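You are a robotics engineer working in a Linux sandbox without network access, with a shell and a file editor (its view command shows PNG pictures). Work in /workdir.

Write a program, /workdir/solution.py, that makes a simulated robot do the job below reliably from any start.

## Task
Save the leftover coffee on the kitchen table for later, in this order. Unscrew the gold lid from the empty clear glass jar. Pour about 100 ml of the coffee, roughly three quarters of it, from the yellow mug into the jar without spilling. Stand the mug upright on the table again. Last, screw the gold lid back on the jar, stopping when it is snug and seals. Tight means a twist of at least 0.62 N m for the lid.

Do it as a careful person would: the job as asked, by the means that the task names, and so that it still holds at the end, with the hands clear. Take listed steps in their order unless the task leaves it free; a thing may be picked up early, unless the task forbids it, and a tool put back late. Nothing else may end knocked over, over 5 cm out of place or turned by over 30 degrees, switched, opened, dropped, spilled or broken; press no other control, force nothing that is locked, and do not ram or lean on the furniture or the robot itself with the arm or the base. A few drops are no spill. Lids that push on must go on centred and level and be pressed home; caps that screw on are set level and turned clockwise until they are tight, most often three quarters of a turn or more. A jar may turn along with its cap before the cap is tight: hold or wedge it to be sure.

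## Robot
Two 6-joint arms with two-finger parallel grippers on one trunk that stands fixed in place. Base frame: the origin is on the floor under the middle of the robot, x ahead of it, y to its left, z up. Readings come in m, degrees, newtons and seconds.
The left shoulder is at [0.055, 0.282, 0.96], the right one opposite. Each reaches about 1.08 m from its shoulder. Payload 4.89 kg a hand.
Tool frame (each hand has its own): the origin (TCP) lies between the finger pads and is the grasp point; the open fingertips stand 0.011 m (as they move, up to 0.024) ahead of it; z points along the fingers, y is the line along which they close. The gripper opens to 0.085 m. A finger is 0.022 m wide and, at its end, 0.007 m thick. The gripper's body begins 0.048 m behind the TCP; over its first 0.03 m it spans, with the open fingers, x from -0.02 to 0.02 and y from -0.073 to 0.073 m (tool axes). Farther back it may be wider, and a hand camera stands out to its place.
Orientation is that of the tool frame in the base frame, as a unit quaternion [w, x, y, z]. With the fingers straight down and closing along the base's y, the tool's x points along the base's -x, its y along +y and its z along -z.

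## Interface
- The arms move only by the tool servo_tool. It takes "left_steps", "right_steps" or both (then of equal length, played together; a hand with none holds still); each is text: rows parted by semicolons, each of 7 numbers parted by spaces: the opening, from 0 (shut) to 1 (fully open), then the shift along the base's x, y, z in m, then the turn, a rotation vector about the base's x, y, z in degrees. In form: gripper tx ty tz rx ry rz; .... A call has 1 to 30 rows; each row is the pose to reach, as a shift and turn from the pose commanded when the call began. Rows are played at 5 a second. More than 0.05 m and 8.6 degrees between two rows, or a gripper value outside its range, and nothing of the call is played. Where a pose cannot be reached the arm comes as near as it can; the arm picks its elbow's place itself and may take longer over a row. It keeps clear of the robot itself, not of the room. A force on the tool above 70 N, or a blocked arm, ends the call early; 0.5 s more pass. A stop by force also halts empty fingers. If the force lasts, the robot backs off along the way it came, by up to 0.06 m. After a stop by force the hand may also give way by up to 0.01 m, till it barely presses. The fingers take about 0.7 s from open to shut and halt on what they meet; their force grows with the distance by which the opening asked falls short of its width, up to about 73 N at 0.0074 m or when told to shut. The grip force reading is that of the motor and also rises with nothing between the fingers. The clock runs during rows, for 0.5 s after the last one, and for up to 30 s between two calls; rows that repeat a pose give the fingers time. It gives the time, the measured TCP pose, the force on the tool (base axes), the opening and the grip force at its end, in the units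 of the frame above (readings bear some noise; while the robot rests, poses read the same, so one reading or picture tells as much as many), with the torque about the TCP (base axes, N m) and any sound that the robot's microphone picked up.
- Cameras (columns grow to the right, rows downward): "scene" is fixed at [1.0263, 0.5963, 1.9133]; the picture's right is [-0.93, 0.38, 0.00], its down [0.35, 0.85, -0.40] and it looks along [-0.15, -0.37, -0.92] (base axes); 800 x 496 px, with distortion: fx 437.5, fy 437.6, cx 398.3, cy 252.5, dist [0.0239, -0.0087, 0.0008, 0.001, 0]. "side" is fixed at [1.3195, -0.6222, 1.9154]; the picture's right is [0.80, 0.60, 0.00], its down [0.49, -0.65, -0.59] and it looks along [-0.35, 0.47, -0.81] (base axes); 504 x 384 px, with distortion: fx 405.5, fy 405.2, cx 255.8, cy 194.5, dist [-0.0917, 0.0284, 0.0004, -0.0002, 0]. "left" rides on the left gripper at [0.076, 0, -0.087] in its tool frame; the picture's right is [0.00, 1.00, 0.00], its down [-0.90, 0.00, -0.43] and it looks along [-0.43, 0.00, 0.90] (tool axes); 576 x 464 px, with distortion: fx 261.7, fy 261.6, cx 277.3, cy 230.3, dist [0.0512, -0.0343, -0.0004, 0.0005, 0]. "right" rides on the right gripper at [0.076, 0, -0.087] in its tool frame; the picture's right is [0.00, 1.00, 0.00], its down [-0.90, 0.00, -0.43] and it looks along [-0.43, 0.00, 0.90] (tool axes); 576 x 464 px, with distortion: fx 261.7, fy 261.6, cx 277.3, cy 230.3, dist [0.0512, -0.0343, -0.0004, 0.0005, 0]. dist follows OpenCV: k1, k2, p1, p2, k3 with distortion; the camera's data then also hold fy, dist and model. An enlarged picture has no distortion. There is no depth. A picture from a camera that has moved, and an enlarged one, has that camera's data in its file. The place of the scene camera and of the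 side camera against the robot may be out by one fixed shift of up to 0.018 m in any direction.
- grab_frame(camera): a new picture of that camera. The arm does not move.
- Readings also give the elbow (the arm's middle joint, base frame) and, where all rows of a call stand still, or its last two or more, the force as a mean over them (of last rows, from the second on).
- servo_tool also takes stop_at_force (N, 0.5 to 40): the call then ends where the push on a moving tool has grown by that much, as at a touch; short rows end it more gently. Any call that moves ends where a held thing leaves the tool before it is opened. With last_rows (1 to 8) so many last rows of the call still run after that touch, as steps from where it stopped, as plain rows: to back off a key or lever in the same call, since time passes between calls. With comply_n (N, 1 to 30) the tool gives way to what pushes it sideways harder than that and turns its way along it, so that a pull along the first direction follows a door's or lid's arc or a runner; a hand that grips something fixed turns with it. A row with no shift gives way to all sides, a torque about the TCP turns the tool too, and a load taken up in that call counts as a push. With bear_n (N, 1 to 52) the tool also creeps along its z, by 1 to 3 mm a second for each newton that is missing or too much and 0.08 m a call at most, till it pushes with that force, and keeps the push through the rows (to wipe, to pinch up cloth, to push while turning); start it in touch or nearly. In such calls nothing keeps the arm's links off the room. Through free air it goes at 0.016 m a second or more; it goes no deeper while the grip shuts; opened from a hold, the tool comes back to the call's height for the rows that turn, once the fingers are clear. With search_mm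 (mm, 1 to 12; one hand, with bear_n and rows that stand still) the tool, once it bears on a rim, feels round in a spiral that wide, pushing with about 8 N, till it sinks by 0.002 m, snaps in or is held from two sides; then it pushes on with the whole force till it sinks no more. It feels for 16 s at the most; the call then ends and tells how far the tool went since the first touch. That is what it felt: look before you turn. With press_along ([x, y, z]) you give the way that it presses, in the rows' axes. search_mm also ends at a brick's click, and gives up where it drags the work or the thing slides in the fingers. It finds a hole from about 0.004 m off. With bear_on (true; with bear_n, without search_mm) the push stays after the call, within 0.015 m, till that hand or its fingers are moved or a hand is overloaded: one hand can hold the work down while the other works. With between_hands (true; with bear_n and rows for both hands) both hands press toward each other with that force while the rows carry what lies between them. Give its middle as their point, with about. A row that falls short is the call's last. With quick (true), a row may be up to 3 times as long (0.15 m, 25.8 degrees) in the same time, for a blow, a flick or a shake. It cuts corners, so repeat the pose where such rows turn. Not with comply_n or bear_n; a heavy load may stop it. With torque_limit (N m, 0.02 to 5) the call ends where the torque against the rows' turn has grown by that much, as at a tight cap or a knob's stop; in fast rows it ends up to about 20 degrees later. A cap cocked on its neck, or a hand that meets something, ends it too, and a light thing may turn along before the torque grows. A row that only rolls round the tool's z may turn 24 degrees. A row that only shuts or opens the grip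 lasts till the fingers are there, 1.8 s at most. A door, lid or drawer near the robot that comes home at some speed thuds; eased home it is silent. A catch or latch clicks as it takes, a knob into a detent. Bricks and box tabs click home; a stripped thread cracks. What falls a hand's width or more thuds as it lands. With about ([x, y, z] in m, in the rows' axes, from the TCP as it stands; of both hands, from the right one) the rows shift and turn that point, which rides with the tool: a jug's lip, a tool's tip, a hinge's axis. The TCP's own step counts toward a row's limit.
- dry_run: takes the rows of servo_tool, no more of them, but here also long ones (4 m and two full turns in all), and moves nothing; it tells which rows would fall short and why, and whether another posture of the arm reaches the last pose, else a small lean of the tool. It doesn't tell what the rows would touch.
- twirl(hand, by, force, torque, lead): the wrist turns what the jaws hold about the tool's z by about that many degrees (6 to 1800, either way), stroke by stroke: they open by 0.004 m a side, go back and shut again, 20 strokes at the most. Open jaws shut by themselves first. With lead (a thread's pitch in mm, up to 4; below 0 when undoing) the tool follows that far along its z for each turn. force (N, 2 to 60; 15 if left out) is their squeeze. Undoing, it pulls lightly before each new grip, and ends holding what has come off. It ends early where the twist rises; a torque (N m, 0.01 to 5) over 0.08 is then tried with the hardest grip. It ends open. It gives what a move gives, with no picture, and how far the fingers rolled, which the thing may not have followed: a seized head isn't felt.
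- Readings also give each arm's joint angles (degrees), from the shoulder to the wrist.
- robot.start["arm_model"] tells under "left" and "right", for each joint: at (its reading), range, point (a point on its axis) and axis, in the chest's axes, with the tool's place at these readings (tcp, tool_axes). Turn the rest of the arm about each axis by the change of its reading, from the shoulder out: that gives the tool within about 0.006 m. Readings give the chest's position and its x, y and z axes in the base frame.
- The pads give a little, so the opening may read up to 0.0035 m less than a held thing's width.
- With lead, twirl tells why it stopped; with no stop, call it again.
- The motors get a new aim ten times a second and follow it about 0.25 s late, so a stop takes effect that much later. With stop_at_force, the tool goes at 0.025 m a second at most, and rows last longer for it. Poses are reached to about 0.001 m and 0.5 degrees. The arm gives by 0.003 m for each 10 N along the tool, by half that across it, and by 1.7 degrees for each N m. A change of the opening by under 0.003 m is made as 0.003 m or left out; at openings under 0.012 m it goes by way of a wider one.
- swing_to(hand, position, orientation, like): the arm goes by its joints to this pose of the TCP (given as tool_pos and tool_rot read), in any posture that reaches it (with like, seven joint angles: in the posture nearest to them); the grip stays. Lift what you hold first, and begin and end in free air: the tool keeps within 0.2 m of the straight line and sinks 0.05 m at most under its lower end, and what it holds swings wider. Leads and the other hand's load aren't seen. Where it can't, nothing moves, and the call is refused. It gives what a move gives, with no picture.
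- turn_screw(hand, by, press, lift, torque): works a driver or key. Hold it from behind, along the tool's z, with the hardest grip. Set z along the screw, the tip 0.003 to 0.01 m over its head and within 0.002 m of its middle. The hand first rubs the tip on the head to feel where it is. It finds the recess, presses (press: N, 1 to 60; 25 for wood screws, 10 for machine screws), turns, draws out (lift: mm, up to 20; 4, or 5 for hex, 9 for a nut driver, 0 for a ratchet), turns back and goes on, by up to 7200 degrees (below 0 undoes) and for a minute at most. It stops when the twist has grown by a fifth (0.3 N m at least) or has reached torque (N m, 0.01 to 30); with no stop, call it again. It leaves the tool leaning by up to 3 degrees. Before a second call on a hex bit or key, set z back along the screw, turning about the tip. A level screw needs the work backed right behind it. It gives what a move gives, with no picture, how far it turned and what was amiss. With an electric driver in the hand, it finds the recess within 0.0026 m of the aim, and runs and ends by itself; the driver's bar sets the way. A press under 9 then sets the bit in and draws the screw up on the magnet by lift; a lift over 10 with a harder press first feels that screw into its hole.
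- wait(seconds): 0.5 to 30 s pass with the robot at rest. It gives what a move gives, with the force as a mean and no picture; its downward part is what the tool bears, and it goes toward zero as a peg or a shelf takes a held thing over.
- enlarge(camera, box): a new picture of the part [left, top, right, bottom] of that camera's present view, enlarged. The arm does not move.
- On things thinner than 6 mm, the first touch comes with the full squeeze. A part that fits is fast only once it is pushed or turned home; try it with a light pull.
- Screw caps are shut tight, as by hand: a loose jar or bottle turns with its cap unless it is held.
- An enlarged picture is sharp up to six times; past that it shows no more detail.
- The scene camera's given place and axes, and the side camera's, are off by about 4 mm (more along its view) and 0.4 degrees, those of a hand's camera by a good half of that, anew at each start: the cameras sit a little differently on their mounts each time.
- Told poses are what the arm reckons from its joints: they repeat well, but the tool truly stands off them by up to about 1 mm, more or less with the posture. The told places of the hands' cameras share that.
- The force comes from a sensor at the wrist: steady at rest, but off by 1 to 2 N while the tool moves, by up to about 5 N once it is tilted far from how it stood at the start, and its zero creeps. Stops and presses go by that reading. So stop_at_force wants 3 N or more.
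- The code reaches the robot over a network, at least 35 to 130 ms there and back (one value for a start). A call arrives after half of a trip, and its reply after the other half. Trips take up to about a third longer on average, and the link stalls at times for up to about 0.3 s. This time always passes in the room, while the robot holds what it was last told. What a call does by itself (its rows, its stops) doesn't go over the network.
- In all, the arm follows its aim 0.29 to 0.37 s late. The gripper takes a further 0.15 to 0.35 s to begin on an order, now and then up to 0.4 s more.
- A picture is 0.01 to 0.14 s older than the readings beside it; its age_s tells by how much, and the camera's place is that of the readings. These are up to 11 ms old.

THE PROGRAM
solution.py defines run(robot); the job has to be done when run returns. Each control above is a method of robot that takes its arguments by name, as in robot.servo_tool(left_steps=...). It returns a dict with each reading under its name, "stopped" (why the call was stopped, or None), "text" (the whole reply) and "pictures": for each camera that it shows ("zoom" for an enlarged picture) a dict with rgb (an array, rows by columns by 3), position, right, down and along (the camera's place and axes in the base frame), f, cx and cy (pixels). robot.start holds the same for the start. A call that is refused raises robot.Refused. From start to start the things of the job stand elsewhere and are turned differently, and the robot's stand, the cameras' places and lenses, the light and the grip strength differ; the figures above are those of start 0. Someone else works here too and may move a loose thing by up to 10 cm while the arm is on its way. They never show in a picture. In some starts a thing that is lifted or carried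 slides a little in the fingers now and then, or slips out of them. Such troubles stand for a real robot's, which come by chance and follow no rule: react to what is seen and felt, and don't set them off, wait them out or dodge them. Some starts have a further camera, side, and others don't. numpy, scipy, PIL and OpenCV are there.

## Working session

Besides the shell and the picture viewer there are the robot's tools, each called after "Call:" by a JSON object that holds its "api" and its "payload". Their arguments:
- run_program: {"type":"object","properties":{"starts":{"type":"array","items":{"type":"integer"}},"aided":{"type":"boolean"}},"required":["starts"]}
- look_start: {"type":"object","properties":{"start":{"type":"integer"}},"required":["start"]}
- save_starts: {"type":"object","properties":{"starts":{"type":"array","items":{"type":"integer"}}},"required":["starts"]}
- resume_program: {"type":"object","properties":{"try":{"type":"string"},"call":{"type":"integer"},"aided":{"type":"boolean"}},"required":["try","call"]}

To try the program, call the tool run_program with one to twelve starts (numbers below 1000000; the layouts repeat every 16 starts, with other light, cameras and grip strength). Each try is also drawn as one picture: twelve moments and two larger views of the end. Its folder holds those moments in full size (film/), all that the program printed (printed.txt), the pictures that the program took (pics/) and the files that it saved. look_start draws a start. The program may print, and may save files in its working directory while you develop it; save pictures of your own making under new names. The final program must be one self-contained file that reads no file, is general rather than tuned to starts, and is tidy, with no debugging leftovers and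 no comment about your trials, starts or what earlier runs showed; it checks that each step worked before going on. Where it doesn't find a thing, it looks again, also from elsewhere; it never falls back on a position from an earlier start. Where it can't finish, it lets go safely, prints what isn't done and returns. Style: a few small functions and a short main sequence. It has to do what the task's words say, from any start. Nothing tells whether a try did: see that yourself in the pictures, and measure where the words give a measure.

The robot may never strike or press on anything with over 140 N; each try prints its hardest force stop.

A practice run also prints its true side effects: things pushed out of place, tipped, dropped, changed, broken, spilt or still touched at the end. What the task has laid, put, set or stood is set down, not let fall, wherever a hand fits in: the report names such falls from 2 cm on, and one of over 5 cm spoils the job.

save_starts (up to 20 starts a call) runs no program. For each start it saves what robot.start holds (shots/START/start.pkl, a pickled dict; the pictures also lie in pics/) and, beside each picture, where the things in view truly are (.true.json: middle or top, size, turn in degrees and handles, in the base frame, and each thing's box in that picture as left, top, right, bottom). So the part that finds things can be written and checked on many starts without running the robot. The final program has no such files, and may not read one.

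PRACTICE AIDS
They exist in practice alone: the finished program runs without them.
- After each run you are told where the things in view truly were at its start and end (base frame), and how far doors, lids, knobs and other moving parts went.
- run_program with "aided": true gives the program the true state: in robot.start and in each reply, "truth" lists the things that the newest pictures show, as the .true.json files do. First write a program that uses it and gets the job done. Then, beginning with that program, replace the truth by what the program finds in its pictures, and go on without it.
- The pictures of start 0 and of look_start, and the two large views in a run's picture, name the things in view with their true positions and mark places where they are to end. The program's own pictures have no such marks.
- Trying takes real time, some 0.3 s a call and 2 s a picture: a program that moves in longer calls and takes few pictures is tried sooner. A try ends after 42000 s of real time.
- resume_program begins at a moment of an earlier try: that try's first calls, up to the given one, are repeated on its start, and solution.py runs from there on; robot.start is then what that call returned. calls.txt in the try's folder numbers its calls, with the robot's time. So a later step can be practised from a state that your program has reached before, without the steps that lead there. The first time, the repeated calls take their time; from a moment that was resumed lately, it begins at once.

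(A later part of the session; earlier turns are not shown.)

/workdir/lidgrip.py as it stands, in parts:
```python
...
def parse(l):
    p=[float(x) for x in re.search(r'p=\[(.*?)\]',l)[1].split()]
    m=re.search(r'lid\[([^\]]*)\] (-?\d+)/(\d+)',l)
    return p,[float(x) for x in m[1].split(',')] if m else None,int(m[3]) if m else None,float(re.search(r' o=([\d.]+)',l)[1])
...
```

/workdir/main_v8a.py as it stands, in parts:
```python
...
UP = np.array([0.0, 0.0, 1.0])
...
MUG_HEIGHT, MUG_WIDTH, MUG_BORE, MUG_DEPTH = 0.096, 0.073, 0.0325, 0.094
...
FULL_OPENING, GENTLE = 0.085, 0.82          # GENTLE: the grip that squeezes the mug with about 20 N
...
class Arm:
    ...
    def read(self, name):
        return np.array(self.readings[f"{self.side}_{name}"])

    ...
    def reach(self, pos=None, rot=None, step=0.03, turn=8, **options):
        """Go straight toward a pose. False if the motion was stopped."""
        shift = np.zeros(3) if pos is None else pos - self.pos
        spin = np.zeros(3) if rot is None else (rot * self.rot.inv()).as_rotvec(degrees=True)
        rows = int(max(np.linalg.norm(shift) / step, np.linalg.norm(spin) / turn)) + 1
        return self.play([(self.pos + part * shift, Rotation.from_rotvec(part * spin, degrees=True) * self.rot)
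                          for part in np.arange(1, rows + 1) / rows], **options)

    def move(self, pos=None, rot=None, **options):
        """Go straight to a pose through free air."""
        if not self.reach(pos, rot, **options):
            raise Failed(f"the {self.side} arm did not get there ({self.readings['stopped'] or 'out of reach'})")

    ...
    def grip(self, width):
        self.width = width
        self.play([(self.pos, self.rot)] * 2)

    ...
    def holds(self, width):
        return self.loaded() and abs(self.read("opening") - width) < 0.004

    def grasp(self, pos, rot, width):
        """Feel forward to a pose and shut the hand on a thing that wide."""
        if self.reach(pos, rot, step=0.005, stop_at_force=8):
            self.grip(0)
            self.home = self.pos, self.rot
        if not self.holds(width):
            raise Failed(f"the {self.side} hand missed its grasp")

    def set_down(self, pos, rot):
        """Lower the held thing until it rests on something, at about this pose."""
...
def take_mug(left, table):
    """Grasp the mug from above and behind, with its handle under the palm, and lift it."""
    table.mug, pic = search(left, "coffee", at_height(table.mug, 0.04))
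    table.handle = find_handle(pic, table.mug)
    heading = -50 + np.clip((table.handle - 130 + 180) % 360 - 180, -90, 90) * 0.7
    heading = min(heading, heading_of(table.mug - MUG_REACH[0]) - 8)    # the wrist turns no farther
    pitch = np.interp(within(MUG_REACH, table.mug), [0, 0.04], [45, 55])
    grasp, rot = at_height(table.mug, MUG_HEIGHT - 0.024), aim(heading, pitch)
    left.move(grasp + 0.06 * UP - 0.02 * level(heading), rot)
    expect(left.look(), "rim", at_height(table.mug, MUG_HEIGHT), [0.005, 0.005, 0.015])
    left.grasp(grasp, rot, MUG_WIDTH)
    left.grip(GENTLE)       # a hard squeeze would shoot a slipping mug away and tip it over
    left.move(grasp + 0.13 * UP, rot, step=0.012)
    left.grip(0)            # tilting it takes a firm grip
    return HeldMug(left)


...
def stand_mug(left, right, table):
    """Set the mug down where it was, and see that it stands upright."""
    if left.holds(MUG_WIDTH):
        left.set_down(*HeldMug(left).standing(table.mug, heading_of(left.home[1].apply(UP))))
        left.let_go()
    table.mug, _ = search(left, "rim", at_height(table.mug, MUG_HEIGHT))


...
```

```bash
cd /workdir && python3 - <<'EOF'
s = open('main_v8a.py').read()
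s = s.replace('''    def grasp(self, pos, rot, width):
        """Feel forward to a pose and shut the hand on a thing that wide."""
        if self.reach(pos, rot, step=0.005, stop_at_force=8):
            self.grip(0)
''', '''    def grasp(self, pos, rot, width, grip=0):
        """Feel forward to a pose and shut the hand on a thing that wide."""
        if self.reach(pos, rot, step=0.005, stop_at_force=8):
            self.grip(grip)
''')
s = s.replace('''    left.grasp(grasp, rot, MUG_WIDTH)
    left.grip(GENTLE)       # a hard squeeze would shoot a slipping mug away and tip it over
    left.move(grasp + 0.13 * UP, rot, step=0.012)
    left.grip(0)            # tilting it takes a firm grip
''', '''    left.grasp(grasp, rot, MUG_WIDTH, GENTLE)       # a hard squeeze would shoot a slipping mug away
    left.move(grasp + 0.13 * UP, rot, step=0.012)
    left.grip(0)                                    # tilting it takes a firm grip
''')
s = s.replace('''    if left.holds(MUG_WIDTH):
        left.set_down(*HeldMug''', '''    if left.holds(MUG_WIDTH):
        left.grip(GENTLE)
        left.set_down(*HeldMug''')
open('main_v8.py', 'w').write(s)
EOF
cp main_v8.py main.py; diff main_v7.py main.py; cat main.py dev.py > solution.py
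```

```text
23a24
> FULL_OPENING, GENTLE = 0.085, 0.82          # GENTLE: the grip that squeezes the mug with about 20 N
294a296,299
>     def loaded(self):
>         """True if something wide keeps the fingers from closing."""
>         return self.read("opening") > max(0.05, self.width * FULL_OPENING + 0.002)
> 
296c301
<         return self.width == 0 and abs(self.read("opening") - width) < 0.004
---
>         return self.loaded() and abs(self.read("opening") - width) < 0.004
298c303
<     def grasp(self, pos, rot, width):
---
>     def grasp(self, pos, rot, width, grip=0):
301c306
<             self.grip(0)
---
>             self.grip(grip)
311c316
<         if self.reach(pos - 0.012 * UP, rot, step=0.003, stop_at_force=4) or self.read("opening") < 0.05:
---
>         if self.reach(pos - 0.012 * UP, rot, step=0.003, stop_at_force=4) or not self.loaded():
324,325c329
<             carrying = self.home and self.width == 0 and self.read("opening") > 0.05
<             if carrying and np.linalg.norm(self.pos - self.home[0]) > 0.005:
---
>             if self.home and self.loaded() and np.linalg.norm(self.pos - self.home[0]) > 0.005:
579c583
<     left.grasp(grasp, rot, MUG_WIDTH)
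---
>     left.grasp(grasp, rot, MUG_WIDTH, GENTLE)       # a hard squeeze would shoot a slipping mug away
580a585
>     left.grip(0)                                    # tilting it takes a firm grip
648a654
>         left.grip(GENTLE)
```

Call:
{"api": "run_program", "payload": {"starts": [480136,480238,51,54,71,160000,160136,98765], "aided": true}}

```text
start 480136: the program ran to its end; ended at 315 s after 172 calls; force stops 0; side effects: none; picture: runs/056_start480136/film.png
truly, at the start (base frame, m): empty jar middle [0.742, 0.054, 0.8], turned -6.0 degrees; mug middle [0.87, -0.058, 0.8], turned 130.0 degrees; kitchen table top [0.995, -0.125, 0.75], turned 180.0 degrees; lid middle [0.741, 0.055, 0.845], turned -6.0 degrees; sweetener box middle [0.765, -0.27, 0.778], turned 165.0 degrees; folded glasses middle [0.725, 0.21, 0.771], turned -118.0 degrees
truly, at the end (base frame, m): empty jar middle [0.742, 0.056, 0.8], turned -4.0 degrees; mug middle [0.871, -0.059, 0.8], turned 130.0 degrees; kitchen table top [0.995, -0.125, 0.75], turned 180.0 degrees; folded glasses middle [0.725, 0.21, 0.771], turned -118.0 degrees; lid middle [0.741, 0.056, 0.845], turned 67.0 degrees; sweetener box middle [0.765, -0.27, 0.778], turned 165.0 degrees; biscuit middle [0.858, -0.29, 0.778], turned 156.0 degrees; biscuit middle [0.874, -0.296, 0.778], turned 157.0 degrees; jug lid middle [0.904, -0.496, 0.929], turned to -0.0 degrees (shut 0.0, open 75.0); biscuit middle [0.89, -0.303, 0.778], turned 157.0 degrees; biscuit middle [0.906, -0.309, 0.778], turned 157.0 degrees
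truly, parts that move: jug lid turns from 0 (shut) to 75 (open) degrees: -0 at the start, -0 to -0 on the way, -0 at the end
The jar holds 101 ml of coffee.
The lid is tight at 0.85 N m.

start 480238: the program ran to its end; ended at 306 s after 167 calls; force stops 0; side effects: none; picture: runs/056_start480238/film.png
truly, at the start (base frame, m): empty jar middle [0.75, 0.096, 0.8], turned -92.0 degrees; mug middle [0.87, -0.008, 0.8], turned 130.0 degrees; kitchen table top [0.995, -0.075, 0.75], turned 180.0 degrees; lid middle [0.749, 0.097, 0.845], turned -92.0 degrees; folded glasses middle [0.725, 0.26, 0.771], turned -118.0 degrees; sweetener box middle [0.765, -0.22, 0.778], turned 165.0 degrees; biscuit middle [0.857, -0.242, 0.778], turned 158.0 degrees; jug lid middle [0.904, -0.446, 0.929], turned to -0.0 degrees (shut 0.0, open 75.0)
truly, at the end (base frame, m): empty jar middle [0.749, 0.099, 0.8], turned -89.0 degrees; mug middle [0.869, -0.01, 0.8], turned 137.0 degrees; kitchen table top [0.995, -0.075, 0.75], turned 180.0 degrees; lid middle [0.748, 0.1, 0.845], turned 12.0 degrees; folded glasses middle [0.725, 0.26, 0.771], turned -118.0 degrees; sweetener box middle [0.765, -0.22, 0.778], turned 165.0 degrees; jug lid middle [0.904, -0.446, 0.929], turned to -0.0 degrees (shut 0.0, open 75.0); biscuit middle [0.858, -0.24, 0.778], turned 156.0 degrees; biscuit middle [0.874, -0.246, 0.778], turned 157.0 degrees; biscuit middle [0.89, -0.253, 0.778], turned 157.0 degrees; biscuit middle [0.907, -0.259, 0.778], turned 157.0 degrees
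truly, parts that move: jug lid turns from 0 (shut) to 75 (open) degrees: -0 at the start, -0 to -0 on the way, -0 at the end
The jar holds 94 ml of coffee.
The lid is tight at 0.82 N m.

start 51: the program ran to its end; ended at 308 s after 164 calls; force stops 0; side effects: none; picture: runs/056_start51/film.png
truly, at the start (base frame, m): empty jar middle [0.69, 0.09, 0.8], turned -90.0 degrees; mug middle [0.82, -0.008, 0.8], turned 130.0 degrees; kitchen table top [0.945, -0.075, 0.75], turned 180.0 degrees; lid middle [0.688, 0.091, 0.845], turned -90.0 degrees; sweetener box middle [0.715, -0.22, 0.778], turned 165.0 degrees; folded glasses middle [0.675, 0.26, 0.771], turned -118.0 degrees; biscuit middle [0.807, -0.242, 0.778], turned 158.0 degrees; biscuit middle [0.823, -0.249, 0.778], turned 158.0 degrees; biscuit middle [0.839, -0.256, 0.778], turned 158.0 degrees
truly, at the end (base frame, m): empty jar middle [0.688, 0.088, 0.8], turned -92.0 degrees; mug middle [0.82, -0.01, 0.8], turned 139.0 degrees; kitchen table top [0.945, -0.075, 0.75], turned 180.0 degrees; lid middle [0.688, 0.089, 0.845], turned 8.0 degrees; folded glasses middle [0.675, 0.26, 0.771], turned -118.0 degrees; sweetener box middle [0.715, -0.22, 0.778], turned 165.0 degrees; jug lid middle [0.854, -0.446, 0.929], turned to -0.0 degrees (shut 0.0, open 75.0); biscuit middle [0.808, -0.24, 0.778], turned 156.0 degrees; biscuit middle [0.824, -0.246, 0.778], turned 157.0 degrees; biscuit middle [0.84, -0.253, 0.778], turned 157.0 degrees; biscuit middle [0.856, -0.259, 0.778], turned 157.0 degrees; thermal jug middle [0.837, -0.44, 0.84], turned 162.0 degrees; biscuit middle [0.873, -0.266, 0.778], turned 157.0 degrees; biscuit middle [0.889, -0.272, 0.778], turned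 156.0 degrees; biscuit middle [0.905, -0.279, 0.778], turned 156.0 degrees
truly, parts that move: jug lid turns from 0 (shut) to 75 (open) degrees: -0 at the start, -0 to -0 on the way, -0 at the end
The jar holds 93 ml of coffee.
The lid is tight at 0.85 N m.

start 54: the program ran to its end; ended at 341 s after 186 calls; force stops 0; side effects: none; picture: runs/056_start54/film.png
truly, at the start (base frame, m): empty jar middle [0.818, 0.106, 0.8], turned -179.0 degrees; mug middle [0.92, -0.008, 0.8], turned 130.0 degrees; kitchen table top [1.045, -0.075, 0.75], turned 180.0 degrees; lid middle [0.817, 0.107, 0.845], turned -179.0 degrees
truly, at the end (base frame, m): empty jar middle [0.777, 0.084, 0.8], turned -178.0 degrees; mug middle [0.921, -0.008, 0.8], turned 132.0 degrees; kitchen table top [1.045, -0.075, 0.75], turned 180.0 degrees; lid middle [0.776, 0.085, 0.845], turned -72.0 degrees; folded glasses middle [0.775, 0.26, 0.771], turned -118.0 degrees; sweetener box middle [0.815, -0.22, 0.778], turned 165.0 degrees; jug lid middle [0.954, -0.446, 0.929], turned to -0.0 degrees (shut 0.0, open 75.0); biscuit middle [0.907, -0.239, 0.778], turned 156.0 degrees
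truly, parts that move: jug lid turns from 0 (shut) to 75 (open) degrees: -0 at the start, -0 to -0 on the way, -0 at the end
Mishap: the jar has slid down in the fingers.
The jar holds 98 ml of coffee.
The lid is tight at 0.84 N m.

start 71: the program ran to its end; ended at 301 s after 167 calls; force stops 0; side effects: none; picture: runs/056_start71/film.png
truly, at the start (base frame, m): empty jar middle [0.69, 0.097, 0.8], turned -3.0 degrees; mug middle [0.82, -0.008, 0.8], turned 130.0 degrees; kitchen table top [0.945, -0.075, 0.75], turned 180.0 degrees; sweetener box middle [0.715, -0.22, 0.778], turned 165.0 degrees; lid middle [0.689, 0.097, 0.845], turned -3.0 degrees; biscuit middle [0.807, -0.242, 0.778], turned 158.0 degrees; folded glasses middle [0.675, 0.26, 0.771], turned -118.0 degrees; jug lid middle [0.854, -0.446, 0.929], turned to -0.0 degrees (shut 0.0, open 75.0); biscuit middle [0.823, -0.249, 0.778], turned 158.0 degrees
truly, at the end (base frame, m): empty jar middle [0.689, 0.097, 0.8], turned -2.0 degrees; mug middle [0.82, -0.009, 0.8], turned 130.0 degrees; kitchen table top [0.945, -0.075, 0.75], turned 180.0 degrees; lid middle [0.688, 0.098, 0.845], turned 100.0 degrees; folded glasses middle [0.675, 0.26, 0.771], turned -118.0 degrees; sweetener box middle [0.715, -0.22, 0.778], turned 165.0 degrees; jug lid middle [0.854, -0.446, 0.929], turned to -0.0 degrees (shut 0.0, open 75.0); biscuit middle [0.808, -0.24, 0.778], turned 156.0 degrees; biscuit middle [0.824, -0.246, 0.778], turned 157.0 degrees; biscuit middle [0.84, -0.253, 0.778], turned 157.0 degrees; biscuit middle [0.857, -0.259, 0.778], turned 157.0 degrees; thermal jug middle [0.837, -0.44, 0.84], turned 162.0 degrees; biscuit middle [0.873, -0.266,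 0.778], turned 157.0 degrees; biscuit middle [0.889, -0.272, 0.778], turned 157.0 degrees; biscuit middle [0.905, -0.279, 0.778], turned 156.0 degrees
truly, parts that move: jug lid turns from 0 (shut) to 75 (open) degrees: -0 at the start, -0 to -0 on the way, -0 at the end
The jar holds 100 ml of coffee.
The lid is tight at 0.86 N m.

start 160000: the program ran to its end; ended at 306 s after 170 calls; force stops 0; side effects: none; picture: runs/056_start160000/film.png
truly, at the start (base frame, m): empty jar middle [0.779, 0.109, 0.8], turned 85.0 degrees; mug middle [0.87, -0.008, 0.8], turned 130.0 degrees; kitchen table top [0.995, -0.075, 0.75], turned 180.0 degrees; sweetener box middle [0.765, -0.22, 0.778], turned 165.0 degrees; folded glasses middle [0.725, 0.26, 0.771], turned -118.0 degrees; lid middle [0.778, 0.11, 0.845], turned 85.0 degrees
truly, at the end (base frame, m): empty jar middle [0.767, 0.095, 0.8], turned 85.0 degrees; mug middle [0.87, -0.009, 0.8], turned 132.0 degrees; kitchen table top [0.995, -0.075, 0.75], turned 180.0 degrees; folded glasses middle [0.725, 0.26, 0.771], turned -118.0 degrees; lid middle [0.767, 0.095, 0.845], turned -174.0 degrees; sweetener box middle [0.765, -0.22, 0.778], turned 165.0 degrees; jug lid middle [0.904, -0.446, 0.929], turned to -0.0 degrees (shut 0.0, open 75.0); biscuit middle [0.858, -0.24, 0.778], turned 156.0 degrees; biscuit middle [0.874, -0.246, 0.778], turned 157.0 degrees; biscuit middle [0.89, -0.253, 0.778], turned 157.0 degrees; biscuit middle [0.906, -0.259, 0.778], turned 157.0 degrees
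truly, parts that move: jug lid turns from 0 (shut) to 75 (open) degrees: -0 at the start, -0 to -0 on the way, -0 at the end
The jar holds 94 ml of coffee.
The lid is tight at 0.87 N m.

start 160136: the program ran to its end; ended at 300 s after 167 calls; force stops 0; side effects: none; picture: runs/056_start160136/film.png
truly, at the start (base frame, m): empty jar middle [0.742, 0.054, 0.8], turned -6.0 degrees; mug middle [0.87, -0.058, 0.8], turned 130.0 degrees; kitchen table top [0.995, -0.125, 0.75], turned -180.0 degrees; folded glasses middle [0.725, 0.21, 0.771], turned -118.0 degrees; lid middle [0.741, 0.055, 0.845], turned -6.0 degrees; sweetener box middle [0.765, -0.27, 0.778], turned 165.0 degrees; jug lid middle [0.904, -0.496, 0.929], turned to -0.0 degrees (shut 0.0, open 75.0); biscuit middle [0.857, -0.292, 0.778], turned 158.0 degrees; biscuit middle [0.873, -0.299, 0.778], turned 158.0 degrees
truly, at the end (base frame, m): empty jar middle [0.743, 0.058, 0.8], turned -3.0 degrees; mug middle [0.87, -0.059, 0.8], turned 138.0 degrees; kitchen table top [0.995, -0.125, 0.75], turned -180.0 degrees; folded glasses middle [0.725, 0.21, 0.771], turned -118.0 degrees; lid middle [0.742, 0.059, 0.845], turned 102.0 degrees; sweetener box middle [0.765, -0.27, 0.778], turned 165.0 degrees; biscuit middle [0.858, -0.289, 0.778], turned 156.0 degrees; biscuit middle [0.874, -0.296, 0.778], turned 157.0 degrees; jug lid middle [0.904, -0.496, 0.929], turned to -0.0 degrees (shut 0.0, open 75.0); biscuit middle [0.89, -0.302, 0.778], turned 157.0 degrees; biscuit middle [0.907, -0.309, 0.778], turned 157.0 degrees
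truly, parts that move: jug lid turns from 0 (shut) to 75 (open) degrees: -0 at the start, -0 to -0 on the way, -0 at the end
The jar holds 98 ml of coffee.
The lid is tight at 0.86 N m.

start 98765: the program ran to its end; ended at 304 s after 167 calls; force stops 0; side effects: none; picture: runs/056_start98765/film.png
truly, at the start (base frame, m): empty jar middle [0.688, 0.1, 0.8], turned 76.0 degrees; mug middle [0.82, -0.008, 0.8], turned 130.0 degrees; kitchen table top [0.945, -0.075, 0.75], turned 180.0 degrees; lid middle [0.687, 0.101, 0.845], turned 76.0 degrees; sweetener box middle [0.715, -0.22, 0.778], turned 165.0 degrees; folded glasses middle [0.675, 0.26, 0.771], turned -118.0 degrees
truly, at the end (base frame, m): empty jar middle [0.687, 0.101, 0.8], turned 76.0 degrees; mug middle [0.821, -0.01, 0.8], turned 133.0 degrees; kitchen table top [0.945, -0.075, 0.75], turned 180.0 degrees; lid middle [0.686, 0.102, 0.845], turned 179.0 degrees; folded glasses middle [0.675, 0.26, 0.771], turned -118.0 degrees; sweetener box middle [0.715, -0.22, 0.778], turned 165.0 degrees; jug lid middle [0.854, -0.446, 0.929], turned to -0.0 degrees (shut 0.0, open 75.0); biscuit middle [0.808, -0.24, 0.778], turned 156.0 degrees; biscuit middle [0.824, -0.246, 0.778], turned 157.0 degrees; biscuit middle [0.84, -0.253, 0.778], turned 157.0 degrees; biscuit middle [0.856, -0.259, 0.778], turned 157.0 degrees; thermal jug middle [0.837, -0.44, 0.84], turned 162.0 degrees; biscuit middle [0.873, -0.266, 0.778], turned 157.0 degrees; biscuit middle [0.889, -0.272, 0.778], turned 157.0 degrees; biscuit middle [0.905, -0.279, 0.778], turned 157.0 degrees
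truly, parts that move: jug lid turns from 0 (shut) to 75 (open) degrees: -0 at the start, -0 to -0 on the way, -0 at the end
The jar holds 103 ml of coffee.
The lid is tight at 0.88 N m.
```

```bash
cd /workdir && for r in runs/056_*; do echo "== $r"; grep -E "HELD|jar_ml" $r/log.txt | cut -c1-90 | tr '\n' '|' | sed 's/  */ /g'; echo; awk '/== take_mug/{f=1} f&&/^\[servo l/{print}' $r/log.txt | grep -o "t=[0-9.]*\|o=[0-9.]*\|mug\[[^]]*\] [-0-9/]*" | paste -sd' ' | sed 's/ t=/\nt=/g' | awk '{print $1,$2,$4}' | sed -n '4,22p' | awk '{printf "%s ", $3} END{print ""}'; done
```

```text
== runs/056_start160000
 HELD ml=131.3 pitch=55.9 rim=[ 0.013 0.0002 -0.0217]| HELD ml=129.6 pitch=56.2 rim=[ 0.0122 -0.0004 -0.0219]| jar_ml 94.1 0.72| HELD ml=26.3 pitch=55.9 rim=[ 0.0124 -0.0005 -0.0222]|
130/0 131/0 131/0 85/42 84/0 86/51 85/49 84/1 84/1 132/0 132/0 132/0 132/0 132/0 132/0 132/0 132/0 132/0 132/0 
== runs/056_start160136
 HELD ml=130.6 pitch=55.6 rim=[ 0.0139 0.0003 -0.0227]| HELD ml=128.5 pitch=55.9 rim=[ 0.014 -0. -0.0234]| jar_ml 98.1 0.73| HELD ml=27.4 pitch=56.6 rim=[ 0.0122 0.0004 -0.0227]|
130/0 130/0 130/1 81/42 81/1 83/51 82/50 81/1 81/1 132/1 137/0 138/1 138/0 138/0 138/0 138/0 138/0 138/0 138/0 
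== runs/056_start480136
 HELD ml=130.2 pitch=56.0 rim=[ 0.0136 -0.0001 -0.0224]| HELD ml=129.2 pitch=56.2 rim=[ 0.0132 -0.0001 -0.0231]| jar_ml 101.0 0.8| HELD ml=18.6 pitch=55.7 rim=[ 0.0133 -0.0004 -0.0235]|
130/0 131/0 131/0 82/43 82/1 83/52 83/51 82/2 82/2 130/1 130/1 130/1 130/0 130/0 130/0 130/0 130/0 130/0 130/0 
== runs/056_start480238
 HELD ml=128.4 pitch=55.4 rim=[ 0.013 0.0002 -0.0215]| HELD ml=130.0 pitch=56.9 rim=[ 0.0114 -0.0003 -0.0209]| jar_ml 94.1 0.74| HELD ml=28.3 pitch=57.7 rim=[ 0.0117 -0.0003 -0.0207]|
130/0 129/1 129/0 86/41 85/1 91/50 91/49 87/2 87/2 136/0 136/0 137/0 137/0 137/0 137/0 137/0 137/0 137/0 137/0 
== runs/056_start51
 HELD ml=129.4 pitch=55.9 rim=[ 0.0131 0.0002 -0.0222]| HELD ml=130.6 pitch=57.8 rim=[ 0.0122 -0.0001 -0.0217]| jar_ml 92.7 0.75| HELD ml=24.0 pitch=57.3 rim=[ 0.014 -0. -0.0221]|
130/0 129/0 129/0 82/43 85/1 95/50 95/49 89/2 90/2 139/1 139/1 139/1 139/0 139/0 139/0 139/0 139/0 139/0 139/0 
== runs/056_start54
 HELD ml=130.8 pitch=55.8 rim=[ 0.0151 0.0003 -0.0238]| HELD ml=129.9 pitch=56.6 rim=[ 0.0144 -0.0004 -0.0235]| jar_ml 98.2 0.73| HELD ml=23.8 pitch=56.2 rim=[ 0.0148 -0.0001 -0.0234]|
130/0 130/0 130/0 84/42 83/0 85/51 84/50 83/0 83/0 132/0 132/0 132/1 132/0 132/0 132/0 132/0 132/0 132/0 132/0 
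== runs/056_start71
 HELD ml=129.6 pitch=55.4 rim=[ 0.0143 0.0004 -0.0201]| HELD ml=130.0 pitch=55.5 rim=[ 0.0141 -0.0002 -0.0203]| jar_ml 99.9 0.73| HELD ml=18.8 pitch=55.0 rim=[ 0.0138 -0.0001 -0.0204]|
130/0 129/0 129/0 82/42 81/1 81/51 82/51 81/1 81/1 130/0 130/1 130/0 130/0 130/0 130/0 130/0 130/0 130/0 130/0 
== runs/056_start98765
 HELD ml=129.5 pitch=55.6 rim=[ 0.013 0.0003 -0.0206]| HELD ml=125.6 pitch=55.7 rim=[ 0.013 0.0002 -0.0212]| jar_ml 103.1 0.82| HELD ml=20.7 pitch=57.2 rim=[ 0.0129 0.0002 -0.0211]|
130/0 130/0 130/0 82/43 81/1 82/52 86/49 84/1 84/1 133/0 133/1 133/0 133/0 133/0 133/0 133/0 133/0 133/0 133/0 
```

```bash
cd /workdir && python3 - <<'EOF'
s = open('main.py').read()
s = s.replace('''FULL_OPENING, GENTLE = 0.085, 0.82          # GENTLE: the grip that squeezes the mug with about 20 N
''', '''FULL_OPENING = 0.085
GENTLE = 0.82                               # the grip that squeezes the mug with about 20 N
''')
open('main.py', 'w').write(s)
EOF
cp main.py main_v8.py; cp main.py solution.py; python3 -m pyflakes solution.py 2>/dev/null; python3 -c "import ast;ast.parse(open('solution.py').read())"; md5sum solution.py; wc -l solution.py
```

```text
408f8329408980476afa6aa50d497e5f  solution.py
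686 solution.py
```

Call:
{"api": "run_program", "payload": {"starts": [640000,640017,640034,640051,640068,640085,640102,640119,640136,640153,640170,640187]}}

```text
start 640000: the program ran to its end; ended at 336 s after 172 calls; force stops 0; side effects: none; picture: runs/057_start640000/film.png
truly, at the start (base frame, m): empty jar middle [0.779, 0.11, 0.8], turned 85.0 degrees; mug middle [0.87, -0.008, 0.8], turned 130.0 degrees; kitchen table top [0.995, -0.075, 0.75], turned -180.0 degrees; lid middle [0.778, 0.11, 0.845], turned 85.0 degrees; folded glasses middle [0.725, 0.26, 0.771], turned -118.0 degrees
truly, at the end (base frame, m): empty jar middle [0.762, 0.104, 0.8], turned 86.0 degrees; mug middle [0.87, -0.009, 0.8], turned 130.0 degrees; kitchen table top [0.995, -0.075, 0.75], turned -180.0 degrees; lid middle [0.76, 0.105, 0.845], turned -175.0 degrees; folded glasses middle [0.725, 0.26, 0.771], turned -118.0 degrees; sweetener box middle [0.765, -0.22, 0.778], turned 165.0 degrees; jug lid middle [0.904, -0.446, 0.929], turned to -0.0 degrees (shut 0.0, open 75.0); biscuit middle [0.858, -0.239, 0.778], turned 156.0 degrees; biscuit middle [0.874, -0.246, 0.778], turned 157.0 degrees; biscuit middle [0.89, -0.252, 0.778], turned 157.0 degrees; biscuit middle [0.907, -0.259, 0.778], turned 157.0 degrees
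truly, parts that move: jug lid turns from 0 (shut) to 75 (open) degrees: -0 at the start, -0 to -0 on the way, -0 at the end
The jar holds 98 ml of coffee.
The lid is tight at 0.86 N m.

start 640017: the program ran to its end; ended at 358 s after 189 calls; force stops 0; side effects: none; picture: runs/057_start640017/film.png
truly, at the start (base frame, m): empty jar middle [0.803, 0.106, 0.8], turned 178.0 degrees; mug middle [0.82, -0.008, 0.8], turned 130.0 degrees; kitchen table top [0.945, -0.075, 0.75], turned 180.0 degrees; sweetener box middle [0.715, -0.22, 0.778], turned 165.0 degrees; folded glasses middle [0.675, 0.26, 0.771], turned -118.0 degrees; biscuit middle [0.807, -0.242, 0.778], turned 158.0 degrees; biscuit middle [0.823, -0.249, 0.778], turned 158.0 degrees; jug lid middle [0.854, -0.446, 0.929], turned to -0.0 degrees (shut 0.0, open 75.0); biscuit middle [0.839, -0.256, 0.778], turned 158.0 degrees
truly, at the end (base frame, m): empty jar middle [0.767, 0.094, 0.8], turned -177.0 degrees; mug middle [0.824, -0.022, 0.8], turned 147.0 degrees; kitchen table top [0.945, -0.075, 0.75], turned 180.0 degrees; folded glasses middle [0.675, 0.26, 0.771], turned -118.0 degrees; sweetener box middle [0.716, -0.221, 0.778], turned 164.0 degrees; lid middle [0.768, 0.093, 0.845], turned -77.0 degrees; jug lid middle [0.854, -0.446, 0.929], turned to -0.0 degrees (shut 0.0, open 75.0); biscuit middle [0.808, -0.24, 0.778], turned 157.0 degrees; biscuit middle [0.824, -0.246, 0.778], turned 157.0 degrees; biscuit middle [0.84, -0.253, 0.778], turned 157.0 degrees; biscuit middle [0.856, -0.259, 0.778], turned 157.0 degrees; thermal jug middle [0.837, -0.44, 0.84], turned 162.0 degrees; biscuit middle [0.873, -0.266, 0.778], turned 157.0 degrees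; biscuit middle [0.889, -0.272, 0.778], turned 157.0 degrees; biscuit middle [0.905, -0.279, 0.778], turned 157.0 degrees
truly, parts that move: jug lid turns from 0 (shut) to 75 (open) degrees: -0 at the start, -0 to -0 on the way, -0 at the end
Mishap: the mug has slid down in the fingers.
The jar holds 100 ml of coffee.
Mishap: the left hand did not feel its load come to rest.
The lid is tight at 0.86 N m.

start 640034: the program ran to its end; ended at 328 s after 168 calls; force stops 0; side effects: none; picture: runs/057_start640034/film.png
truly, at the start (base frame, m): empty jar middle [0.795, 0.062, 0.8], turned 179.0 degrees; mug middle [0.87, -0.058, 0.8], turned 130.0 degrees; kitchen table top [0.995, -0.125, 0.75], turned 180.0 degrees; sweetener box middle [0.765, -0.27, 0.778], turned 165.0 degrees; folded glasses middle [0.725, 0.21, 0.771], turned -118.0 degrees; lid middle [0.795, 0.062, 0.845], turned 179.0 degrees
truly, at the end (base frame, m): empty jar middle [0.789, 0.064, 0.8], turned 179.0 degrees; mug middle [0.871, -0.059, 0.8], turned 130.0 degrees; kitchen table top [0.995, -0.125, 0.75], turned 180.0 degrees; folded glasses middle [0.725, 0.21, 0.771], turned -118.0 degrees; sweetener box middle [0.765, -0.27, 0.778], turned 165.0 degrees; lid middle [0.788, 0.064, 0.845], turned 109.0 degrees; biscuit middle [0.858, -0.29, 0.778], turned 156.0 degrees; biscuit middle [0.874, -0.296, 0.778], turned 156.0 degrees; jug lid middle [0.904, -0.496, 0.929], turned to -0.0 degrees (shut 0.0, open 75.0); biscuit middle [0.89, -0.303, 0.778], turned 156.0 degrees; biscuit middle [0.906, -0.309, 0.778], turned 157.0 degrees
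truly, parts that move: jug lid turns from 0 (shut) to 75 (open) degrees: -0 at the start, -0 to -0 on the way, -0 at the end
The jar holds 101 ml of coffee.
The lid is tight at 0.87 N m.

start 640051: the program ran to its end; ended at 293 s after 167 calls; force stops 0; side effects: none; picture: runs/057_start640051/film.png
truly, at the start (base frame, m): empty jar middle [0.69, 0.09, 0.8], turned -90.0 degrees; mug middle [0.82, -0.008, 0.8], turned 130.0 degrees; kitchen table top [0.945, -0.075, 0.75], turned 180.0 degrees; lid middle [0.688, 0.091, 0.845], turned -90.0 degrees; folded glasses middle [0.675, 0.26, 0.771], turned -118.0 degrees; sweetener box middle [0.715, -0.22, 0.778], turned 165.0 degrees
truly, at the end (base frame, m): empty jar middle [0.688, 0.091, 0.8], turned -90.0 degrees; mug middle [0.821, -0.009, 0.8], turned 130.0 degrees; kitchen table top [0.945, -0.075, 0.75], turned 180.0 degrees; lid middle [0.687, 0.092, 0.845], turned 12.0 degrees; folded glasses middle [0.675, 0.26, 0.771], turned -118.0 degrees; sweetener box middle [0.715, -0.22, 0.778], turned 165.0 degrees; jug lid middle [0.854, -0.446, 0.929], turned to -0.0 degrees (shut 0.0, open 75.0); biscuit middle [0.808, -0.24, 0.778], turned 156.0 degrees; biscuit middle [0.824, -0.246, 0.778], turned 156.0 degrees; biscuit middle [0.84, -0.253, 0.778], turned 156.0 degrees; biscuit middle [0.856, -0.259, 0.778], turned 157.0 degrees; thermal jug middle [0.837, -0.44, 0.84], turned 162.0 degrees; biscuit middle [0.873, -0.266, 0.778], turned 157.0 degrees; biscuit middle [0.889, -0.272, 0.778], turned 157.0 degrees; biscuit middle [0.905, -0.279, 0.778], turned 157.0 degrees
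truly, parts that move: jug lid turns from 0 (shut) to 75 (open) degrees: -0 at the start, -0 to -0 on the way, -0 at the end
The jar holds 100 ml of coffee.
The lid is tight at 0.86 N m.

start 640068: the program ran to its end; ended at 306 s after 167 calls; force stops 0; side effects: none; picture: runs/057_start640068/film.png
truly, at the start (base frame, m): empty jar middle [0.686, 0.097, 0.8], turned 172.0 degrees; mug middle [0.82, -0.008, 0.8], turned 130.0 degrees; kitchen table top [0.945, -0.075, 0.75], turned 180.0 degrees; sweetener box middle [0.715, -0.22, 0.778], turned 165.0 degrees; jug lid middle [0.854, -0.446, 0.929], turned to -0.0 degrees (shut 0.0, open 75.0); biscuit middle [0.807, -0.242, 0.778], turned 158.0 degrees; biscuit middle [0.823, -0.249, 0.778], turned 158.0 degrees; biscuit middle [0.839, -0.256, 0.778], turned 158.0 degrees; biscuit middle [0.855, -0.262, 0.778], turned 158.0 degrees; biscuit middle [0.872, -0.269, 0.778], turned 158.0 degrees; thermal jug middle [0.837, -0.44, 0.84], turned 162.0 degrees; biscuit middle [0.888, -0.275, 0.778], turned 158.0 degrees; biscuit middle [0.904, -0.282, 0.778], turned 158.0 degrees; lid middle [0.685, 0.098, 0.845], turned 172.0 degrees; biscuit middle [0.92, -0.288, 0.778], turned 158.0 degrees; biscuit tray middle [0.9, -0.281, 0.765], turned 158.0 degrees
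truly, at the end (base frame, m): empty jar middle [0.687, 0.101, 0.8], turned 176.0 degrees; mug middle [0.821, -0.009, 0.8], turned 130.0 degrees; kitchen table top [0.945, -0.075, 0.75], turned 180.0 degrees; lid middle [0.686, 0.102, 0.845], turned -84.0 degrees; folded glasses middle [0.675, 0.26, 0.771], turned -118.0 degrees; sweetener box middle [0.715, -0.22, 0.778], turned 165.0 degrees; jug lid middle [0.854, -0.446, 0.929], turned to -0.0 degrees (shut 0.0, open 75.0); biscuit middle [0.808, -0.24, 0.778], turned 156.0 degrees; biscuit middle [0.824, -0.246, 0.778], turned 157.0 degrees; biscuit middle [0.84, -0.253, 0.778], turned 157.0 degrees; biscuit middle [0.856, -0.259, 0.778], turned 157.0 degrees; thermal jug middle [0.837, -0.44, 0.84], turned 162.0 degrees; biscuit middle [0.873, -0.266, 0.778], turned 157.0 degrees; biscuit middle [0.889, -0.272, 0.778], turned 157.0 degrees; biscuit middle [0.905, -0.279, 0.778], turned 157.0 degrees
truly, parts that move: jug lid turns from 0 (shut) to 75 (open) degrees: -0 at the start, -0 to -0 on the way, -0 at the end
The jar holds 98 ml of coffee.
The lid is tight at 0.87 N m.

start 640085: the program ran to its end; ended at 297 s after 165 calls; force stops 0; side effects: none; picture: runs/057_start640085/film.png
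truly, at the start (base frame, m): empty jar middle [0.747, 0.106, 0.8], turned -83.0 degrees; mug middle [0.87, -0.008, 0.8], turned 130.0 degrees; kitchen table top [0.995, -0.075, 0.75], turned 180.0 degrees; lid middle [0.746, 0.107, 0.845], turned -83.0 degrees; folded glasses middle [0.725, 0.26, 0.771], turned -118.0 degrees; sweetener box middle [0.765, -0.22, 0.778], turned 165.0 degrees; jug lid middle [0.904, -0.446, 0.929], turned to -0.0 degrees (shut 0.0, open 75.0)
truly, at the end (base frame, m): empty jar middle [0.745, 0.107, 0.8], turned -87.0 degrees; mug middle [0.87, -0.008, 0.8], turned 130.0 degrees; kitchen table top [0.995, -0.075, 0.75], turned 180.0 degrees; lid middle [0.744, 0.108, 0.845], turned 13.0 degrees; folded glasses middle [0.725, 0.26, 0.771], turned -118.0 degrees; sweetener box middle [0.765, -0.22, 0.778], turned 165.0 degrees; jug lid middle [0.904, -0.446, 0.929], turned to -0.0 degrees (shut 0.0, open 75.0); biscuit middle [0.858, -0.24, 0.778], turned 156.0 degrees; biscuit middle [0.874, -0.246, 0.778], turned 157.0 degrees; biscuit middle [0.89, -0.253, 0.778], turned 157.0 degrees; biscuit middle [0.906, -0.259, 0.778], turned 157.0 degrees
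truly, parts that move: jug lid turns from 0 (shut) to 75 (open) degrees: -0 at the start, -0 to -0 on the way, -0 at the end
The jar holds 98 ml of coffee.
The lid is tight at 0.82 N m.

start 640102: the program ran to its end; ended at 314 s after 170 calls; force stops 0; side effects: none; picture: runs/057_start640102/film.png
truly, at the start (base frame, m): empty jar middle [0.818, 0.106, 0.8], turned -179.0 degrees; mug middle [0.92, -0.008, 0.8], turned 130.0 degrees; kitchen table top [1.045, -0.075, 0.75], turned 180.0 degrees; lid middle [0.817, 0.107, 0.845], turned -179.0 degrees; folded glasses middle [0.775, 0.26, 0.771], turned -118.0 degrees
truly, at the end (base frame, m): empty jar middle [0.779, 0.078, 0.8], turned -176.0 degrees; mug middle [0.92, -0.011, 0.8], turned 136.0 degrees; kitchen table top [1.045, -0.075, 0.75], turned 180.0 degrees; lid middle [0.778, 0.078, 0.845], turned -83.0 degrees; folded glasses middle [0.775, 0.26, 0.771], turned -118.0 degrees; sweetener box middle [0.815, -0.221, 0.778], turned 165.0 degrees; jug lid middle [0.954, -0.446, 0.929], turned to -0.0 degrees (shut 0.0, open 75.0); biscuit middle [0.908, -0.24, 0.778], turned 156.0 degrees
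truly, parts that move: jug lid turns from 0 (shut) to 75 (open) degrees: -0 at the start, -0 to -0 on the way, -0 at the end
The jar holds 92 ml of coffee.
The lid is tight at 0.87 N m.

start 640119: the program ran to its end; ended at 301 s after 164 calls; force stops 0; side effects: none; picture: runs/057_start640119/film.png
truly, at the start (base frame, m): empty jar middle [0.69, 0.097, 0.8], turned -3.0 degrees; mug middle [0.82, -0.008, 0.8], turned 130.0 degrees; kitchen table top [0.945, -0.075, 0.75], turned 180.0 degrees; lid middle [0.689, 0.097, 0.845], turned -3.0 degrees; folded glasses middle [0.675, 0.26, 0.771], turned -118.0 degrees; sweetener box middle [0.715, -0.22, 0.778], turned 165.0 degrees
truly, at the end (base frame, m): empty jar middle [0.689, 0.098, 0.8], turned -2.0 degrees; mug middle [0.821, -0.009, 0.8], turned 130.0 degrees; kitchen table top [0.945, -0.075, 0.75], turned 180.0 degrees; lid middle [0.688, 0.099, 0.845], turned 102.0 degrees; folded glasses middle [0.675, 0.26, 0.771], turned -118.0 degrees; sweetener box middle [0.715, -0.22, 0.778], turned 165.0 degrees; jug lid middle [0.854, -0.446, 0.929], turned to -0.0 degrees (shut 0.0, open 75.0); biscuit middle [0.808, -0.24, 0.778], turned 156.0 degrees; biscuit middle [0.824, -0.246, 0.778], turned 157.0 degrees; biscuit middle [0.84, -0.253, 0.778], turned 157.0 degrees; biscuit middle [0.856, -0.259, 0.778], turned 157.0 degrees; thermal jug middle [0.837, -0.44, 0.84], turned 162.0 degrees; biscuit middle [0.873, -0.266, 0.778], turned 157.0 degrees; biscuit middle [0.889, -0.272, 0.778], turned 157.0 degrees; biscuit middle [0.905, -0.279, 0.778], turned 157.0 degrees
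truly, parts that move: jug lid turns from 0 (shut) to 75 (open) degrees: -0 at the start, -0 to -0 on the way, -0 at the end
The jar holds 101 ml of coffee.
The lid is tight at 0.86 N m.

start 640136: the program ran to its end; ended at 302 s after 167 calls; force stops 0; side effects: none; picture: runs/057_start640136/film.png
truly, at the start (base frame, m): empty jar middle [0.742, 0.054, 0.8], turned -6.0 degrees; mug middle [0.87, -0.058, 0.8], turned 130.0 degrees; kitchen table top [0.995, -0.125, 0.75], turned 180.0 degrees; lid middle [0.741, 0.055, 0.845], turned -6.0 degrees; folded glasses middle [0.725, 0.21, 0.771], turned -118.0 degrees
truly, at the end (base frame, m): empty jar middle [0.742, 0.056, 0.8], turned -4.0 degrees; mug middle [0.869, -0.059, 0.8], turned 139.0 degrees; kitchen table top [0.995, -0.125, 0.75], turned 180.0 degrees; folded glasses middle [0.725, 0.21, 0.771], turned -118.0 degrees; lid middle [0.741, 0.057, 0.845], turned 102.0 degrees; sweetener box middle [0.765, -0.27, 0.778], turned 165.0 degrees; biscuit middle [0.858, -0.29, 0.778], turned 156.0 degrees; biscuit middle [0.874, -0.296, 0.778], turned 157.0 degrees; jug lid middle [0.904, -0.496, 0.929], turned to -0.0 degrees (shut 0.0, open 75.0); biscuit middle [0.89, -0.303, 0.778], turned 157.0 degrees; biscuit middle [0.906, -0.309, 0.778], turned 157.0 degrees
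truly, parts that move: jug lid turns from 0 (shut) to 75 (open) degrees: -0 at the start, -0 to -0 on the way, -0 at the end
The jar holds 98 ml of coffee.
The lid is tight at 0.87 N m.

start 640153: the program ran to its end; ended at 302 s after 160 calls; force stops 0; side effects: none; picture: runs/057_start640153/film.png
truly, at the start (base frame, m): empty jar middle [0.695, 0.093, 0.8], turned 80.0 degrees; mug middle [0.82, -0.008, 0.8], turned 130.0 degrees; kitchen table top [0.945, -0.075, 0.75], turned -180.0 degrees; lid middle [0.694, 0.094, 0.845], turned 80.0 degrees; sweetener box middle [0.715, -0.22, 0.778], turned 165.0 degrees; folded glasses middle [0.675, 0.26, 0.771], turned -118.0 degrees
truly, at the end (base frame, m): empty jar middle [0.694, 0.094, 0.8], turned 81.0 degrees; mug middle [0.821, -0.009, 0.8], turned 132.0 degrees; kitchen table top [0.945, -0.075, 0.75], turned -180.0 degrees; lid middle [0.692, 0.094, 0.845], turned 83.0 degrees; folded glasses middle [0.675, 0.26, 0.771], turned -118.0 degrees; sweetener box middle [0.715, -0.22, 0.778], turned 165.0 degrees; jug lid middle [0.854, -0.446, 0.929], turned to -0.0 degrees (shut 0.0, open 75.0); biscuit middle [0.808, -0.239, 0.778], turned 156.0 degrees; biscuit middle [0.824, -0.246, 0.778], turned 156.0 degrees; biscuit middle [0.84, -0.252, 0.778], turned 156.0 degrees; biscuit middle [0.856, -0.259, 0.778], turned 157.0 degrees; thermal jug middle [0.837, -0.44, 0.84], turned 162.0 degrees; biscuit middle [0.873, -0.265, 0.778], turned 157.0 degrees; biscuit middle [0.889, -0.272, 0.778], turned 157.0 degrees; biscuit middle [0.905, -0.279, 0.778], turned 157.0 degrees
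truly, parts that move: jug lid turns from 0 (shut) to 75 (open) degrees: -0 at the start, -0 to -0 on the way, -0 at the end
The jar holds 93 ml of coffee.
The lid is tight at 0.86 N m.

start 640170: the program ran to its end; ended at 293 s after 161 calls; force stops 0; side effects: none; picture: runs/057_start640170/film.png
truly, at the start (base frame, m): empty jar middle [0.873, 0.111, 0.8], turned -2.0 degrees; mug middle [0.87, -0.008, 0.8], turned 130.0 degrees; kitchen table top [0.995, -0.075, 0.75], turned 180.0 degrees; folded glasses middle [0.725, 0.26, 0.771], turned -118.0 degrees; sweetener box middle [0.765, -0.22, 0.778], turned 165.0 degrees; lid middle [0.873, 0.111, 0.845], turned -2.0 degrees
truly, at the end (base frame, m): empty jar middle [0.786, 0.066, 0.8], turned -4.0 degrees; mug middle [0.871, -0.008, 0.8], turned 130.0 degrees; kitchen table top [0.995, -0.075, 0.75], turned 180.0 degrees; folded glasses middle [0.725, 0.26, 0.771], turned -118.0 degrees; sweetener box middle [0.765, -0.22, 0.778], turned 164.0 degrees; lid middle [0.787, 0.065, 0.845], turned 6.0 degrees; jug lid middle [0.904, -0.446, 0.929], turned to -0.0 degrees (shut 0.0, open 75.0); biscuit middle [0.858, -0.24, 0.778], turned 156.0 degrees; biscuit middle [0.874, -0.246, 0.778], turned 157.0 degrees; biscuit middle [0.89, -0.253, 0.778], turned 157.0 degrees; biscuit middle [0.906, -0.259, 0.778], turned 157.0 degrees
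truly, parts that move: jug lid turns from 0 (shut) to 75 (open) degrees: -0 at the start, -0 to -0 on the way, -0 at the end
The jar holds 101 ml of coffee.
The lid is tight at 0.84 N m.

start 640187: the program ran to its end; ended at 302 s after 168 calls; force stops 0; side effects: none; picture: runs/057_start640187/film.png
truly, at the start (base frame, m): empty jar middle [0.715, 0.11, 0.8], turned 179.0 degrees; mug middle [0.82, -0.008, 0.8], turned 130.0 degrees; kitchen table top [0.945, -0.075, 0.75], turned 180.0 degrees; lid middle [0.714, 0.111, 0.845], turned 179.0 degrees; folded glasses middle [0.675, 0.26, 0.771], turned -118.0 degrees; jug lid middle [0.854, -0.446, 0.929], turned to -0.0 degrees (shut 0.0, open 75.0); sweetener box middle [0.715, -0.22, 0.778], turned 165.0 degrees; biscuit middle [0.807, -0.242, 0.778], turned 158.0 degrees; biscuit middle [0.823, -0.249, 0.778], turned 158.0 degrees
truly, at the end (base frame, m): empty jar middle [0.715, 0.114, 0.8], turned -178.0 degrees; mug middle [0.821, -0.01, 0.8], turned 132.0 degrees; kitchen table top [0.945, -0.075, 0.75], turned 180.0 degrees; lid middle [0.714, 0.115, 0.845], turned -69.0 degrees; folded glasses middle [0.675, 0.26, 0.771], turned -118.0 degrees; sweetener box middle [0.715, -0.22, 0.778], turned 165.0 degrees; jug lid middle [0.854, -0.446, 0.929], turned to -0.0 degrees (shut 0.0, open 75.0); biscuit middle [0.808, -0.24, 0.778], turned 156.0 degrees; biscuit middle [0.824, -0.246, 0.778], turned 157.0 degrees; biscuit middle [0.84, -0.253, 0.778], turned 157.0 degrees; biscuit middle [0.857, -0.259, 0.778], turned 157.0 degrees; thermal jug middle [0.837, -0.44, 0.84], turned 162.0 degrees; biscuit middle [0.873, -0.266, 0.778], turned 157.0 degrees; biscuit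 middle [0.889, -0.272, 0.778], turned 157.0 degrees; biscuit middle [0.905, -0.279, 0.778], turned 157.0 degrees
truly, parts that move: jug lid turns from 0 (shut) to 75 (open) degrees: -0 at the start, -0 to -0 on the way, -0 at the end
The jar holds 100 ml of coffee.
The lid is tight at 0.81 N m.
```

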